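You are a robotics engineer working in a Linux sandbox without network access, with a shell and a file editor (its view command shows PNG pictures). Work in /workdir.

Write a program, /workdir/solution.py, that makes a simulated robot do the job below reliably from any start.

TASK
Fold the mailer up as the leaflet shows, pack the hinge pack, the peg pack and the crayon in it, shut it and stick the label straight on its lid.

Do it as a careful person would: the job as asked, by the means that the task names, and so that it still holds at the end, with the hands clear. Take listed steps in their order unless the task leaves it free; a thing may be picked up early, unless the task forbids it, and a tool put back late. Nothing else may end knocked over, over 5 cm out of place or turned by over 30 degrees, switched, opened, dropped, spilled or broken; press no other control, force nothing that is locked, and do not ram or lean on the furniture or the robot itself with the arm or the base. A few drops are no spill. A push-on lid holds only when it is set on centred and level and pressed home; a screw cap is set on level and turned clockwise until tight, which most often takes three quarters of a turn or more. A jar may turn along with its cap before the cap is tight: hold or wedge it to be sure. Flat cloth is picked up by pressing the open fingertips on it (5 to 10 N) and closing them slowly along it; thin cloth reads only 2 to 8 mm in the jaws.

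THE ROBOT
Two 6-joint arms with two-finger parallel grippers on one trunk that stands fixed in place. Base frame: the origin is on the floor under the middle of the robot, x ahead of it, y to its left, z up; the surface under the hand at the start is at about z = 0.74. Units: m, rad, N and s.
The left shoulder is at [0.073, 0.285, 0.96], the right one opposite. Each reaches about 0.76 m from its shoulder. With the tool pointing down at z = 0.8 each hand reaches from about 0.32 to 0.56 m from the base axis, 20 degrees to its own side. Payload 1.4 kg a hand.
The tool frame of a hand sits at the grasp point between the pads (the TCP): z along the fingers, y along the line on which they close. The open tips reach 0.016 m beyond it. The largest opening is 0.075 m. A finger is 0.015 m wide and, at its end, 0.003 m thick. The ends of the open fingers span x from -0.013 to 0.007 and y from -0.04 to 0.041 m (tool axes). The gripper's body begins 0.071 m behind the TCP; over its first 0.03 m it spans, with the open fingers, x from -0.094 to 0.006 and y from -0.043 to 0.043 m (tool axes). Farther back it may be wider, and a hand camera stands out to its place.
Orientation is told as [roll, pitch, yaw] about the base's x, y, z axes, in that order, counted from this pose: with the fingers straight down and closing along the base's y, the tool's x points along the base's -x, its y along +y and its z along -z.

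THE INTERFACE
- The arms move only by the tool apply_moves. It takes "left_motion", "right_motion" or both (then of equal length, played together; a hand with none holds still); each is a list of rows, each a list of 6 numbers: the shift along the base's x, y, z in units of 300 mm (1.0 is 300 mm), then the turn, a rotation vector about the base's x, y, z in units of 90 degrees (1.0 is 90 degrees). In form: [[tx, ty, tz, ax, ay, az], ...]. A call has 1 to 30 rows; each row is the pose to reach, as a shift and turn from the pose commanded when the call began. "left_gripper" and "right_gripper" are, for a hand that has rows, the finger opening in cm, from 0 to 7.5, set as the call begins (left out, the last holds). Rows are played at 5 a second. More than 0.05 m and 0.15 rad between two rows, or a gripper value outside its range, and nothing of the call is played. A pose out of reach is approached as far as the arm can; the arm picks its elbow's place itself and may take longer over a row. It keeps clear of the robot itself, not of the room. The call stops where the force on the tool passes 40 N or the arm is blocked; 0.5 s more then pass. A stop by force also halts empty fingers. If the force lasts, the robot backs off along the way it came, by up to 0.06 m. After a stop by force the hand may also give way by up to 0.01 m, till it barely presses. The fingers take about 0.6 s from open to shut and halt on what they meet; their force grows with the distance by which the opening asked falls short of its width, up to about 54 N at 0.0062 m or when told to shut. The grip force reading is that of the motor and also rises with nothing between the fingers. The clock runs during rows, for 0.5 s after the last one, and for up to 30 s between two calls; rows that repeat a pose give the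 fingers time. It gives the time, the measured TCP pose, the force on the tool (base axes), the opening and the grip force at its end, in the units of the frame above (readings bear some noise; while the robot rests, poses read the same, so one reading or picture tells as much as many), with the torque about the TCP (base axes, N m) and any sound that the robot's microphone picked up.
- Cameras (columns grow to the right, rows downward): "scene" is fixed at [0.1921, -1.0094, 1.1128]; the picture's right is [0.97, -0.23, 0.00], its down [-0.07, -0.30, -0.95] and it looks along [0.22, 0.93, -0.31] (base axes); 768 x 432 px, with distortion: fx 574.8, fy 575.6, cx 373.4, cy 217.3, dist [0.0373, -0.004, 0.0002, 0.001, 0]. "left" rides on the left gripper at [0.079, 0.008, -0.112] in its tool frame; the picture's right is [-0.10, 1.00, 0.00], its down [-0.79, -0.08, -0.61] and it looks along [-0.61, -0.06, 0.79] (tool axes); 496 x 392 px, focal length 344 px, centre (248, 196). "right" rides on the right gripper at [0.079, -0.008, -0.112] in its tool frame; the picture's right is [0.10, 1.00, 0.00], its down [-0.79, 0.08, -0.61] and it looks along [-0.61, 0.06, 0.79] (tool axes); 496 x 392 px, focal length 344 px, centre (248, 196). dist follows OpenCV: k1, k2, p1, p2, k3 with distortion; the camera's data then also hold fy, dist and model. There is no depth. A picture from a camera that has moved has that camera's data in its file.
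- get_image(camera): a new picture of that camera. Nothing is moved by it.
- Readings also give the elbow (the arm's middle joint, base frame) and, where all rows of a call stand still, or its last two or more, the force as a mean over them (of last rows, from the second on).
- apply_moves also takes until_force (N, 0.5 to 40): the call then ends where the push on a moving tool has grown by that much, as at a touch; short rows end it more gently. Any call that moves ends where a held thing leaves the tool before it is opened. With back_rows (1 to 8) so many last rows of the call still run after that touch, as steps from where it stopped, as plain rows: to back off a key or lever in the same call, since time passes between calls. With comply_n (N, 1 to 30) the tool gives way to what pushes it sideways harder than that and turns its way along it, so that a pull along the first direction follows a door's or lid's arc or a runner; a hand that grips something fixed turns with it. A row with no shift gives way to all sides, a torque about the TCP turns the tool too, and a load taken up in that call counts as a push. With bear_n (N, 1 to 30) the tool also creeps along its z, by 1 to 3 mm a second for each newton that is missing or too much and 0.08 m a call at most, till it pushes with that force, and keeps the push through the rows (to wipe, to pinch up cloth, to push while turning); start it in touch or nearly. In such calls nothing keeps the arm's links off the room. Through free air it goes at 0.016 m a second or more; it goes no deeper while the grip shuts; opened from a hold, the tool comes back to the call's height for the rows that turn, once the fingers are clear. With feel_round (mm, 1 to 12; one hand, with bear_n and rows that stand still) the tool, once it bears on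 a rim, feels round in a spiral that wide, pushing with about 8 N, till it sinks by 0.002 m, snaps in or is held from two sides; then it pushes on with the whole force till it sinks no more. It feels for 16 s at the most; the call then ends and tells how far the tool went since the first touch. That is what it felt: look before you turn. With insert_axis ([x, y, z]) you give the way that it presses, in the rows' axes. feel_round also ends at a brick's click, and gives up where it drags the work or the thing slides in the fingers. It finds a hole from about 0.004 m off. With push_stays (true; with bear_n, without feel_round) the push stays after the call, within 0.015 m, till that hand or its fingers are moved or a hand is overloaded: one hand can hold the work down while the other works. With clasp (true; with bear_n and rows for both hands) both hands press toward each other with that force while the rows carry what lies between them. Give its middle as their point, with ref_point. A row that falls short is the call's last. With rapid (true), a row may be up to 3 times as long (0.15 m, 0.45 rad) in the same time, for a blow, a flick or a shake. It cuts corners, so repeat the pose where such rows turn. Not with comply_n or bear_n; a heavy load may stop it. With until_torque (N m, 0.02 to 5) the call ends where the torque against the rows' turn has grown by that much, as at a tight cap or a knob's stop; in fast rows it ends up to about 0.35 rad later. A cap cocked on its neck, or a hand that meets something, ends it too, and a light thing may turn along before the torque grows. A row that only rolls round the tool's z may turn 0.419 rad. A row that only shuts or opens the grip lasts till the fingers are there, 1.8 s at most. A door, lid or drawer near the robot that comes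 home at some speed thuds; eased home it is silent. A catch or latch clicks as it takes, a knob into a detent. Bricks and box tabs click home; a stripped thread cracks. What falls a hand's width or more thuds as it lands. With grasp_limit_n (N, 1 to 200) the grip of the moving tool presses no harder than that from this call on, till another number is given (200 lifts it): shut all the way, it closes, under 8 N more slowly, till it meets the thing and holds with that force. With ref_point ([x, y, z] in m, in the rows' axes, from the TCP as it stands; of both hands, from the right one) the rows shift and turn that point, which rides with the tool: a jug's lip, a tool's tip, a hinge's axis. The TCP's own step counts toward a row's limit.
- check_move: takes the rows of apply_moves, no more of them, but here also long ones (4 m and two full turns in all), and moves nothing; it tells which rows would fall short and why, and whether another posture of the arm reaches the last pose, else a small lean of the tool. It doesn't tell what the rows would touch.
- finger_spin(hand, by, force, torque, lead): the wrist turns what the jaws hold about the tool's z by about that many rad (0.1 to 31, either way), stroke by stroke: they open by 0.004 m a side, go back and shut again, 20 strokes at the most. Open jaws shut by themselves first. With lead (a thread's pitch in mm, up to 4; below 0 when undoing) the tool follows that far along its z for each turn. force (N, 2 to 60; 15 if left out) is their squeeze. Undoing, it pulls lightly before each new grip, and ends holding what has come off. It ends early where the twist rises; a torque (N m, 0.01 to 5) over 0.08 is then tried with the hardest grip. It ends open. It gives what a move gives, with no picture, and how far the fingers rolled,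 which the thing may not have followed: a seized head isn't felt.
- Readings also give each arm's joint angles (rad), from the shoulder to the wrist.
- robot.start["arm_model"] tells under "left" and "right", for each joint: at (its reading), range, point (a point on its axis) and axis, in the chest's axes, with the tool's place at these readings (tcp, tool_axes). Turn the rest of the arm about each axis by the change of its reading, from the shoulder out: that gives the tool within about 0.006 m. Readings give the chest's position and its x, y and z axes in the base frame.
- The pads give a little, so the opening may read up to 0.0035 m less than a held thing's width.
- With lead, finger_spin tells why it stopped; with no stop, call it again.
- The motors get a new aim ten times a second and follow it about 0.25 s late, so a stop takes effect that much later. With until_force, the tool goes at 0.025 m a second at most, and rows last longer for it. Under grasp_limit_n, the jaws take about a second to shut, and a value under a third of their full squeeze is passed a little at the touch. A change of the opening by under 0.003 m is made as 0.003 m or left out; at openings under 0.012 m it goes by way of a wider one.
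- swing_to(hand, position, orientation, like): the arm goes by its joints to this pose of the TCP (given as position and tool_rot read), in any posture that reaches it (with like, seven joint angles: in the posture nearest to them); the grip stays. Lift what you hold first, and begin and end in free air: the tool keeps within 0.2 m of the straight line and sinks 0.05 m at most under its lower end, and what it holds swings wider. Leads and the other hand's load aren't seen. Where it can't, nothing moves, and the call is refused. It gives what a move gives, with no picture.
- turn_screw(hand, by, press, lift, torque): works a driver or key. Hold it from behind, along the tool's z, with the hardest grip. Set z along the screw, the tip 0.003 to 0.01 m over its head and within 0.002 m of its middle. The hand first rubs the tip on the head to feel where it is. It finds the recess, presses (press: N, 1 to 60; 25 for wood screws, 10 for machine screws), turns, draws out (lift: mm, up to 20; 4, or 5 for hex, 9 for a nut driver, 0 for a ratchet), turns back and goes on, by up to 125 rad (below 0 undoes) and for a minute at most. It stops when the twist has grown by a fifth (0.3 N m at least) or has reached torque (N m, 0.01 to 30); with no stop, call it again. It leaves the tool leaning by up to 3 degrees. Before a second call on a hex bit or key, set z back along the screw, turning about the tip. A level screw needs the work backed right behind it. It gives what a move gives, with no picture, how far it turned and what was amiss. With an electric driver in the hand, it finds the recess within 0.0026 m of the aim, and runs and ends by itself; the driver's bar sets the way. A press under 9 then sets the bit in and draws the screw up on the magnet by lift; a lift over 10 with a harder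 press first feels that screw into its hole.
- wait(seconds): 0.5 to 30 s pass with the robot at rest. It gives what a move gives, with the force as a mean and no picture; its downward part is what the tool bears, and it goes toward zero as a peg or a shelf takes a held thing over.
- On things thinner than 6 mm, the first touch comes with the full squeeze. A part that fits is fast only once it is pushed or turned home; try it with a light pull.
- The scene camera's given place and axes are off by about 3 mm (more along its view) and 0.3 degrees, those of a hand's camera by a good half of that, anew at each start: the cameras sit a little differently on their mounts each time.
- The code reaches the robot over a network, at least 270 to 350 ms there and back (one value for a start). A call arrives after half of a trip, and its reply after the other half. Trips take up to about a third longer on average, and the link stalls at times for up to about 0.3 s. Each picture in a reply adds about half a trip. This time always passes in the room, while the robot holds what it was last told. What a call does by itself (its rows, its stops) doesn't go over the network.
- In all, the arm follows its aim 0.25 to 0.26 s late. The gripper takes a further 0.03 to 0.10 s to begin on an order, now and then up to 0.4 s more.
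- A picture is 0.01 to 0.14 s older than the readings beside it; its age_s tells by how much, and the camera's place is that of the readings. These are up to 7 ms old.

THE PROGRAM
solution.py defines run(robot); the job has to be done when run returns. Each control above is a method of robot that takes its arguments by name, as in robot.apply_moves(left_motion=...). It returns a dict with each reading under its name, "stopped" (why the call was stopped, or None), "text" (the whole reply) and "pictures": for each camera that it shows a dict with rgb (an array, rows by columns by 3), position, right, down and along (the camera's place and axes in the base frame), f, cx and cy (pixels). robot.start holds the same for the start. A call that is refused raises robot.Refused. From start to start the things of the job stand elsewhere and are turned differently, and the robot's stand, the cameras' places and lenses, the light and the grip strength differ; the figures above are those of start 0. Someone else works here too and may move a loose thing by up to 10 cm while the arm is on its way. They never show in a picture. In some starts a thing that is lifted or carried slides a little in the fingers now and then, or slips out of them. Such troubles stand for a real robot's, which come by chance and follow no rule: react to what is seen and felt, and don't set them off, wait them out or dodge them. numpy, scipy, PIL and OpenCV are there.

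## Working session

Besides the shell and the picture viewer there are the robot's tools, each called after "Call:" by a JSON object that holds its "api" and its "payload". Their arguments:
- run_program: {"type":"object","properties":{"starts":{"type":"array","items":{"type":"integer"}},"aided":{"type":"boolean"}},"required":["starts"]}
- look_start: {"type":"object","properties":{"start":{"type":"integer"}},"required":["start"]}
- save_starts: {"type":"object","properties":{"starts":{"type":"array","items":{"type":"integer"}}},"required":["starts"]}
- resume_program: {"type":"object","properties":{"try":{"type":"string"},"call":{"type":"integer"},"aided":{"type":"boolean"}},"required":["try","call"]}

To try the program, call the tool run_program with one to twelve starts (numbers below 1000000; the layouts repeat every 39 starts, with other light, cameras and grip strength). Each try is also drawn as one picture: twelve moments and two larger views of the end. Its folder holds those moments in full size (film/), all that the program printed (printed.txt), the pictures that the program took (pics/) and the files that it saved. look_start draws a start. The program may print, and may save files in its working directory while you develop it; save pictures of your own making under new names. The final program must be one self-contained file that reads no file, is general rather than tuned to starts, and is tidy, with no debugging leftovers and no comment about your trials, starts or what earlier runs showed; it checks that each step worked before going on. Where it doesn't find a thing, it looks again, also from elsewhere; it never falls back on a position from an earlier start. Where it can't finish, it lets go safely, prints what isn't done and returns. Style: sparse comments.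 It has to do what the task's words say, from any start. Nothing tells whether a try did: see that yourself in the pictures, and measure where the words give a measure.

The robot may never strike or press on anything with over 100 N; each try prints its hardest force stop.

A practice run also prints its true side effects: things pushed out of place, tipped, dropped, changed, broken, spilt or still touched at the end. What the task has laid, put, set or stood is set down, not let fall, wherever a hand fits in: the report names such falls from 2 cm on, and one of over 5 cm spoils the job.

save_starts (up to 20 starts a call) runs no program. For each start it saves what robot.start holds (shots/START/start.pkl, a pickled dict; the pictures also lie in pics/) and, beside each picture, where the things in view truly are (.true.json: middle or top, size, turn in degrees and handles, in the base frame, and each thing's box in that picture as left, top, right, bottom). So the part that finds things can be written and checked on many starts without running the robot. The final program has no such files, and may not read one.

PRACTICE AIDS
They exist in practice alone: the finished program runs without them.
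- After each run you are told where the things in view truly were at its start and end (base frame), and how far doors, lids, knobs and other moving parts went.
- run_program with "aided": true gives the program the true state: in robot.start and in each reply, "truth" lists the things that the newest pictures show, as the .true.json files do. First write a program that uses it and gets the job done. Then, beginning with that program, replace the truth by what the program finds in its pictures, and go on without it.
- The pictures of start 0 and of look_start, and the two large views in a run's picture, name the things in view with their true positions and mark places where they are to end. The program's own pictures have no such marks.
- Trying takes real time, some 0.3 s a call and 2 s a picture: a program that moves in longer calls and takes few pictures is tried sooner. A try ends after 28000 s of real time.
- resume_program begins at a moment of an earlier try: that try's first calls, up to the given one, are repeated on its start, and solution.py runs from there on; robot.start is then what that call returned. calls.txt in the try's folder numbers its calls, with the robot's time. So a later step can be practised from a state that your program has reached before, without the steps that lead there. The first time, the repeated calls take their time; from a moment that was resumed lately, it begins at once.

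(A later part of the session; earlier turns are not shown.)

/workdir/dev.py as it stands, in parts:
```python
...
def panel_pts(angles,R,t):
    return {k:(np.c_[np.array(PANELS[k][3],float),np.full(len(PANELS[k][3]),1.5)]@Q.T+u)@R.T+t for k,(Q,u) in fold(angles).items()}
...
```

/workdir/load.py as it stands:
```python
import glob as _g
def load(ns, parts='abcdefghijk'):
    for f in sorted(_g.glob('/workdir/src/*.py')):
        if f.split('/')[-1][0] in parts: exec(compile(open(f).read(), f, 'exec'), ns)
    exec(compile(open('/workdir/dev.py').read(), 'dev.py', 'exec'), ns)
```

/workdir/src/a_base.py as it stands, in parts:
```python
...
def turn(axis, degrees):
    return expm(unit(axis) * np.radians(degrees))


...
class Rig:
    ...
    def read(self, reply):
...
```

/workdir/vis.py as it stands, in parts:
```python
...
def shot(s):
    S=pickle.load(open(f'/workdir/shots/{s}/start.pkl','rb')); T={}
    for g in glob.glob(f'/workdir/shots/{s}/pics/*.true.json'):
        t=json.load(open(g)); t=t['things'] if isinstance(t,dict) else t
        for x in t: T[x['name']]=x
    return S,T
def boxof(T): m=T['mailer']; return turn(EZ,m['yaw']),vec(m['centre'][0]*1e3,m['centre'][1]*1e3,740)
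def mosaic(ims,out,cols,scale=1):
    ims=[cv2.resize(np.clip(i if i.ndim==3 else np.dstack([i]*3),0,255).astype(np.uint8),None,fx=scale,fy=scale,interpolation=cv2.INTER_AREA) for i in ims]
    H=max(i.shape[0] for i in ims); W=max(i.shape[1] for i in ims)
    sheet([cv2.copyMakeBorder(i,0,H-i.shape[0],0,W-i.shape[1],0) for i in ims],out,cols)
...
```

```bash
cd /workdir && for f in v/exp_full.py runs/039_start25/exp.py runs/040_start25/exp.py runs/046_start25/exp.py runs/050_start25/exp.py runs/051_start25/exp.py exp.py /tmp/s2.py /tmp/s3.py; do echo "=== $f"; cat $f; done
```

```text
=== v/exp_full.py
class Exp(Folding):
    def sync(s,*cams):
        for c in cams: s.rig.robot.get_image(camera=c)
        s.R,s.t=s.rig.robot.box()
RESUME=('022_start25','thumbs')
def script(j):
    j.sync('scene'); r=j.rig.robot
    H=j.hold_base(-1)
    j.flip(1,vec(50,-BASE_Y,0),-EY,WALL,EX,14,50,152,330,-.4,15); j.sync('scene'); j.angles['front']=88
    j.front_ear(1); j.angles['front ear',1]=88
    j.flip(1,vec(EAR_X,78,0),EX,EAR,-EY,22,40,160,90,.15); j.sync('scene'); j.angles['back ear',1]=88
    j.run(H,j.lift_off(H)); j.go('park',**j.park(-1))
    H=j.hold_base(1,26,14)
    j.front_ear(-1); j.angles['front ear',-1]=88
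    j.flip(-1,vec(EAR_X,78,0),EX,EAR,-EY,22,40,160,90,.15); j.sync('scene'); j.angles['back ear',-1]=88
    save(j,'ears')
    j.run(H,j.lift_off(H,60)); H=j.hold_base(1,10,-2,EX,24,.8)
    j.raise_back(); j.angles['back']=86
    j.run(H,j.lift_off(H,70)); j.sync('scene')
    A=j.rig.arm['left']; Q=turn(j.R@EX,88.5-r.angles()['back']); c=j.t+j.R@vec(0,BASE_Y,1.5)
    j.anchor=(c+Q@(j.anchor[0]-c),Q@j.anchor[1])
    j.go('more',left=A.loaded(*j.anchor,-10*EZ,j.anchor[0]),step=6,rest=2); j.sync()
    save(j,'raised')
    j.roll(1); j.sync('right')
    save(j,'right')
    S=j.stance(1,(0,-.55,1))
    j.run(S,S.arm.aim,'open',grip=30,grasp_limit_n=200,rest=3)
_m=Rig.move
def move(s,*a,**k):
    if not _m(s,*a,**k): raise SystemExit('fell short')
    return True
Rig.move=move
=== runs/039_start25/exp.py
class Exp(Folding): pass
RESUME=('035_start25','pressed',147)
def script(j):
    r=j.rig.robot; r.get_image(camera='right'); j.R,j.t=r.box()
    H=j.hold_wall(1)
    L=j.stance(-1,(0,-.9,1)); x,y,z=L.where()
    j.run(L,[L(x,y-30,z+60),L(x+60,y-50,z+70)],'away')
    j.roll(-1); r.get_image(camera='left')
    r.log('clicks',j.seat(-1)); r.get_image(camera='left')
    j.let_go(1)
    j.go('park',**j.park(-1),**j.park(1)); r.get_image(camera='scene')
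    save(j,'box')
=== runs/040_start25/exp.py
class Exp(Shutting):
    def put(s,name,side,place,width):
        r=s.rig.robot; T=r.T[name]; c=vec(*T['centre'][:2],.740)*1e3; A=s.rig.arm[HAND[side]]
        def pose(sign,z,lam=29):
            u=sign*vec(cos(T['yaw']),sin(T['yaw']),0); R=tool_axes(u*sin(lam)+EZ*cos(lam),u)
            return c+z*EZ-R@TIP,R
        sign=max((1,-1),key=lambda g:A.slack(pose(g,5),pose(g,100))); r.log(name,A.slack(pose(sign,5)))
        S=s.stance(side,(0,-.55,1)); x,y=place[0]*side,place[1]
        s.run(S,pose(sign,90),'over',grip=min(75,width+30))
        s.run(S,pose(sign,4),'down',step=20,rest=1)
        s.run(S,S.arm.aim,'grip',grip=0,grasp_limit_n=15)
        s.run(S,[pose(sign,110),S(170,-10,110),S(x,y,95)],'carry')
        s.run(S,S(x,y,6),'lower',step=15,rest=1)
        s.run(S,[S.arm.aim]*3+[S(x,y,100)],'release',grip=width+7,grasp_limit_n=200,step=25)
        r.get_image(camera=S.hand); r.log(r.T[name])
RESUME=('039_start25','box')
def script(j):
    r=j.rig.robot; j.R,j.t=r.box()
    j.put('hinge pack',-1,(-42,2),45); j.put('peg pack',-1,(12,0),35); j.go('park',**j.park(-1))
    j.put('crayon',1,(54,4),19); j.go('park',**j.park(1))
    r.get_image(camera='scene'); j.R,j.t=r.box()
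    save(j,'packed')
    j.wings(); r.get_image(camera='scene')
    save(j,'pliers')
    S=j.stance(1,(1.2,0,1),EX)
    j.run(S,[S(60,40,118)]*2+[S(150,40,118)],'off',grip=60); r.get_image(camera='right'); r.get_image(camera='scene')
=== runs/046_start25/exp.py
class Exp(Shutting): pass
RESUME=('044_start25','pliers')
def script(j):
    r=j.rig.robot
    j.tuck(); save(j,'corner')
    j.press_lid()
    j.go('park',**j.park(-1),**j.park(1)); j.rig.wait(10); r.get_image(camera='scene'); save(j,'shut')
=== runs/050_start25/exp.py
class Exp(Shutting):
    def lab(self,c,out,a,psi,cam,force=None,gap=0):
        w=np.cross(EZ,out); up=out*sin(a)+EZ*cos(a); lean=up*cos(psi)+w*sin(psi)
        n=np.cross(up,w); R=tool_axes(lean,cam*np.cross(lean,n))
        return c-R@TIP,R
RESUME=('046_start25','shut')
def script(j):
    r=j.rig.robot; known_errors(j,25)
    def lab():
        L=r.T['label']; r.log('   label',{k:v for k,v in L.items() if k not in('name','box')})
    L=r.T['label']; c=np.array(L['centre'])*1e3; out=-turn(EZ,L['yaw'])[:,1]; e=c+out*45
    o=(out,55,0,-1)
    j.go('near',grip={'right':26},right=[j.lab(e+out*50+EZ*60,*o),j.lab(e+out*20+EZ*8,*o)],rest=1); r.get_image(camera='right')
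    j.go('in',right=j.lab(e-out*13-EZ*0,*o),step=10,rest=1); r.get_image(camera='right'); lab()
    j.go('pinch',grip={'right':0},grasp_limit_n=200,rest=2); r.get_image(camera='right'); lab()
    save(j,'pinched')
    for k in (20,45,80,110):
        j.go('pull',right=j.lab(e-out*13+(out*.5+EZ*.86)*k,*o),step=6,rest=1); r.get_image(camera='right'); lab()
    r.get_image(camera='scene')
    save(j,'peeled')
=== runs/051_start25/exp.py
class Exp(Shutting):
    def lab(self,c,out,a,psi,cam,force=None,gap=0):
        w=np.cross(EZ,out); up=out*sin(a)+EZ*cos(a); lean=up*cos(psi)+w*sin(psi)
        n=np.cross(up,w); R=tool_axes(lean,cam*np.cross(lean,n))
        return c-R@TIP+n*np.sign(n[2])*gap,R
RESUME=('050_start25','peeled')
def script(j):
    r=j.rig.robot; A=j.rig.arm['right']; j.R,j.t=r.box()
    def lab(*cams):
        for c in cams: r.get_image(camera=c)
        L=r.T['label']; R,t=r.box(); r.log('   label',R.T@(np.array(L['centre'])*1e3-t),'yaw',L['yaw']-r.T['mailer']['yaw'],'tilt',L['tilt'],L['foot_top_z'],{k:v for k,v in L.items() if k not in('name','box','centre','yaw','tilt','foot_top_z','size')})
    L=r.T['label']; v=A.R.T@(np.array(L['centre'])*1e3-A.tip); r.log('in hand',v)
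    ell=45+v[2]; out=-j.R@EY; P=lambda x,y,z:j.t+j.R@vec(x,y,z); o=(out,55,0,-1)
    side=(j.R.T@j.lab(P(0,0,0),*o)[1]@EX)[0]*v[0]
    at=lambda s,rise=0,a=55,gap=0,short=0:j.lab(P(-side,47.5-(ell-short)*cos(s),59.5+(ell-short)*sin(s)+rise),out,a,0,-1,gap=gap)
    S=j.stance(-1,(.7,0,1),EX*1.)
    r.log(A.slack(at(42,20)),A.slack(at(4)),S.arm.slack(S(0,25,60)))
    j.go('carry',right=[(A.aim[0]+vec(-40,100,20),A.aim[1]),at(42,20)],left=S(90,25,130),grip={'left':0},rest=1); lab('left','right')
    def settle(pose):
        j.go('settle',right=pose,step=5,rest=1); e=pose[0]+pose[1]@TIP-A.tip; j.go('settle',right=(pose[0]+e,pose[1]),rest=1); return e
    e=settle(at(42,8)); lab('left')
    sh=lambda pose:(pose[0]+e*vec(1,1,0),pose[1])
    j.go('touch',right=sh(at(42,-1)),step=3,rest=1); lab('left')
    j.go('arc',right=[sh(at(s,short=(42-s)/25)) for s in(34,26,18)],step=4,rest=1); lab('left')
    j.go('arc',right=[sh(at(s,short=(42-s)/25)) for s in(12,7)],step=4,rest=1); lab('left','scene')
    save(j,'laid')
    j.run(S,[S(0,28,80),S(0,28,62),S(0,28,59,-4*EZ)],'press',step=15,rest=1); lab('left')
    j.go('open',grip={'right':10},right=sh(at(7,gap=5,short=1.4)),rest=2); lab('right')
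    p,R=A.aim
    j.go('away',right=(p+out*30+EZ*4,R),step=5,rest=1); lab('right')
    j.go('away',right=(p+out*50+EZ*40,R),step=10,rest=1); lab('right')
    save(j,'left')
    j.go('park',right=(p+out*50+EZ*60+j.R@EX*120,R))
    j.run(S,j.lift_off(S,50),'off'); lab('left','scene')
=== exp.py
class Exp(Job): pass
SURVEY=[(330,340,220,(0,0),0),(340,330,200,(-.1,-.1),80),(360,260,150,(.2,0),20),(400,150,220,(-.2,0),5),(310,160,200,(0,.1),-35),(350,200,200,(-.1,.1),-90),(350,380,200,(-.1,0),-75)]
def script(j):
    j.view('scene')
    for h in HANDS: j.view(h)
    for p in SURVEY:
        j.go('survey',grip={'left':0,'right':0},rest=2,**{h:j.aloft(s,*p) for s,h in HAND.items()})
        for h in HANDS: j.view(h)
    j.go('survey',**{h:j.aloft(s,*SURVEY[0]) for s,h in HAND.items()}); j.view('scene')
=== /tmp/s2.py
exec(open('/workdir/vis.py').read())
B=Blank()
for s in map(int,sys.argv[1:]):
    Vs=recorded(f'052_start{s}'); j=Job(Fake(s)); C=j.calibration; T=Vs[-1].d['T']; R,t=boxof(T); t0=time.time()
    for V in Vs: V.place,V.axes=C.camera(V)
    Ms=[B.match(V) for V in Vs]
    spot=spot_of(best(sum(ndimage.maximum_filter(M,(3,11,11),mode=('wrap','constant','constant'))+.2*M for M in Ms)))
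    near=(abs(wrap(YAWS-spot[2]))<11)[:,None,None]&(np.linalg.norm(GROUND[...,:2]-spot[:2],axis=2)<55)
    C.blanks=[spot]; out=[]
    for V,M in zip(Vs,Ms):
        own=spot_of(best(M*near)); fit,I=B.align(V,*placed(own)); out.append(f'{V.camera[0]}{(M*near).max():.2f}/{fit:.2f}')
        if fit>.3:
            C.blanks=[own]; C.add(V,I)
    C.blanks=[spot]; C.fit(); R1,t1=placed(C.blanks[0]); res=[]
    for V,_,p,A,W in C.sights:
        q,Q=C.camera(V); m=W@np.r_[R1.T@(q-t1)-p,logm(R1.T@Q@A.T)]; res.append(f'{V.camera[0]}{np.linalg.norm(m):.0f}')
    for V in Vs: V.place,V.axes=C.camera(V)
    print(s,'err',C.blanks[0]-(t[0],t[1],T['mailer']['yaw']),f'{time.time()-t0:.0f}s',' '.join(out),'\n    ',' '.join(res),'scene',C.scene[:3])
    pickle.dump((Vs,C.blanks[0],T,C.errors),open(f'/workdir/v/survey_{s}.pkl','wb'))
=== /tmp/s3.py
exec(open('/workdir/vis.py').read())
ims=[];ims2=[]
for s in(8,29,22,6,12,11,33,9):
    Vs,spot,T,err=pickle.load(open(f'/workdir/v/survey_{s}.pkl','rb')); R,t=placed(spot)
    P=np.array([(x,y,3) for x in np.arange(-80,81,8) for y in np.arange(-100,200,8)],float)[None]@R.T+t
    free=0; acc=0; n=0; o=[]
    for c in('scene',)+HANDS:
        W=[V for V in Vs if V.camera==c]
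        X=np.vstack([V.sample(np.dstack([V.light,V.red,V.yellow,V.brown]),P)[0] for V in W]); card=np.median(X[X[:,3]>.99,:3],0); o.append(card)
        for V in W:
            l,r,y=(blur(a,1.2)-b for a,b in zip((V.light,V.red,V.yellow),card))
            m=((r>-.17)&(r<.1)&(y>-.13)&(y<.3)&(l>-.9)).astype(np.uint8)
            m=cv2.morphologyEx(m,cv2.MORPH_OPEN,np.ones((5,5))).astype(np.float32)
            g=V.sample(m,GROUND)*(np.linalg.norm(GROUND-V.place,axis=2)<(750 if c!='scene' else 1700)); free=free+g
    im=np.dstack([np.clip(free,0,4)*60]*3).astype(np.uint8)
    for v in panel_pts({},R,t).values(): cv2.polylines(im,[np.int32(np.c_[(v[:,1]+700)/5,v[:,0]/5])],True,(0,0,255))
    ims.append(im[::-1,::-1]); np.set_printoptions(precision=2); print(s,*o)
mosaic(ims,'/workdir/v/m.png',4,1.15)
```

View /workdir/start0/pics/000_scene.png

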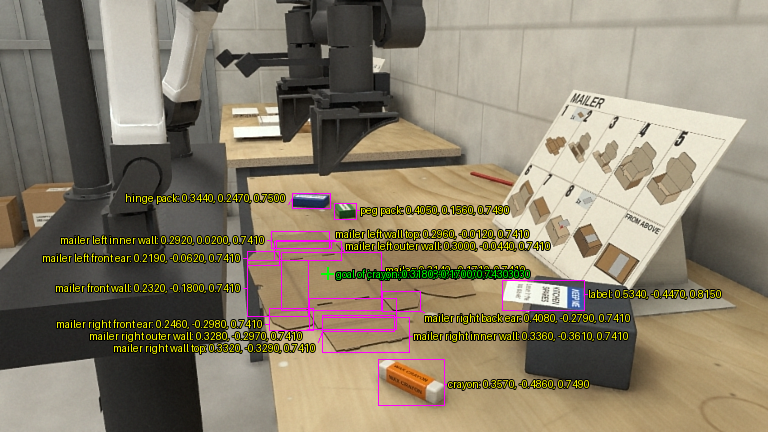

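```bash
cd /workdir && cat > /tmp/lay.py <<'E'
exec(open('/workdir/vis.py').read())
ims=[]
for s in range(39):
    S,T=shot(s); R,t=boxof(T)
    im=np.full((190,280,3),255,np.uint8)
    f=lambda v:np.int32(np.c_[(700-v[:,1])/5,(950-v[:,0])/5]*8)
    for v in panel_pts({},R,t).values(): cv2.polylines(im,[f(v)],True,(0,90,160),1,16,3)
    for n,x in T.items():
        if n.startswith('mailer') or 'size' not in x: continue
        c=np.array(x['centre'])*1e3; sz=np.array(x['size'])*1e3
        P=np.array([(-.5,-.5,0),(.5,-.5,0),(.5,.5,0),(-.5,.5,0)])*sz@turn(EZ,x.get('yaw',0)).T+c
        col={'hinge pack':(255,0,0),'peg pack':(0,160,0),'crayon':(0,0,255),'label':(200,0,200)}.get(n,(90,90,90))
        cv2.polylines(im,[f(P)],True,col,1,16,3)
    for y in(300,-300): cv2.circle(im,tuple(f(np.array([[60,y]]))[0]//8),3,(0,0,0))
    cv2.putText(im,str(s),(3,12),0,.45,(0,0,0),1); ims.append(im[40:,20:260])
    if s==0: print({n:{k:v for k,v in x.items() if k!='box'} for n,x in T.items() if not n.startswith('mailer ')})
mosaic(ims,'/workdir/v/m.png',6,1)
E
OMP_NUM_THREADS=1 python /tmp/lay.py
```

```text
{'mailer': {'name': 'mailer', 'centre': [0.314, -0.171, 0.741], 'size': [0.196, 0.108, 0.003], 'yaw': -84.0, 'tilt': 0, 'foot_top_z': [0.74, 0.743]}, 'hinge pack': {'name': 'hinge pack', 'centre': [0.344, 0.247, 0.75], 'size': [0.075, 0.045, 0.02], 'yaw': 154.0, 'tilt': 0, 'foot_top_z': [0.74, 0.76]}, 'peg pack': {'name': 'peg pack', 'centre': [0.405, 0.156, 0.749], 'size': [0.055, 0.035, 0.018], 'yaw': -87.0, 'tilt': 0, 'foot_top_z': [0.74, 0.758]}, 'crayon': {'name': 'crayon', 'centre': [0.357, -0.486, 0.749], 'size': [0.08, 0.019, 0.019], 'yaw': -55.0, 'tilt': 0, 'foot_top_z': [0.74, 0.759]}, 'label': {'name': 'label', 'centre': [0.534, -0.447, 0.815], 'size': [0.06, 0.09, 0.0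], 'yaw': -121.0, 'tilt': 0, 'foot_top_z': [0.814, 0.816]}}
```

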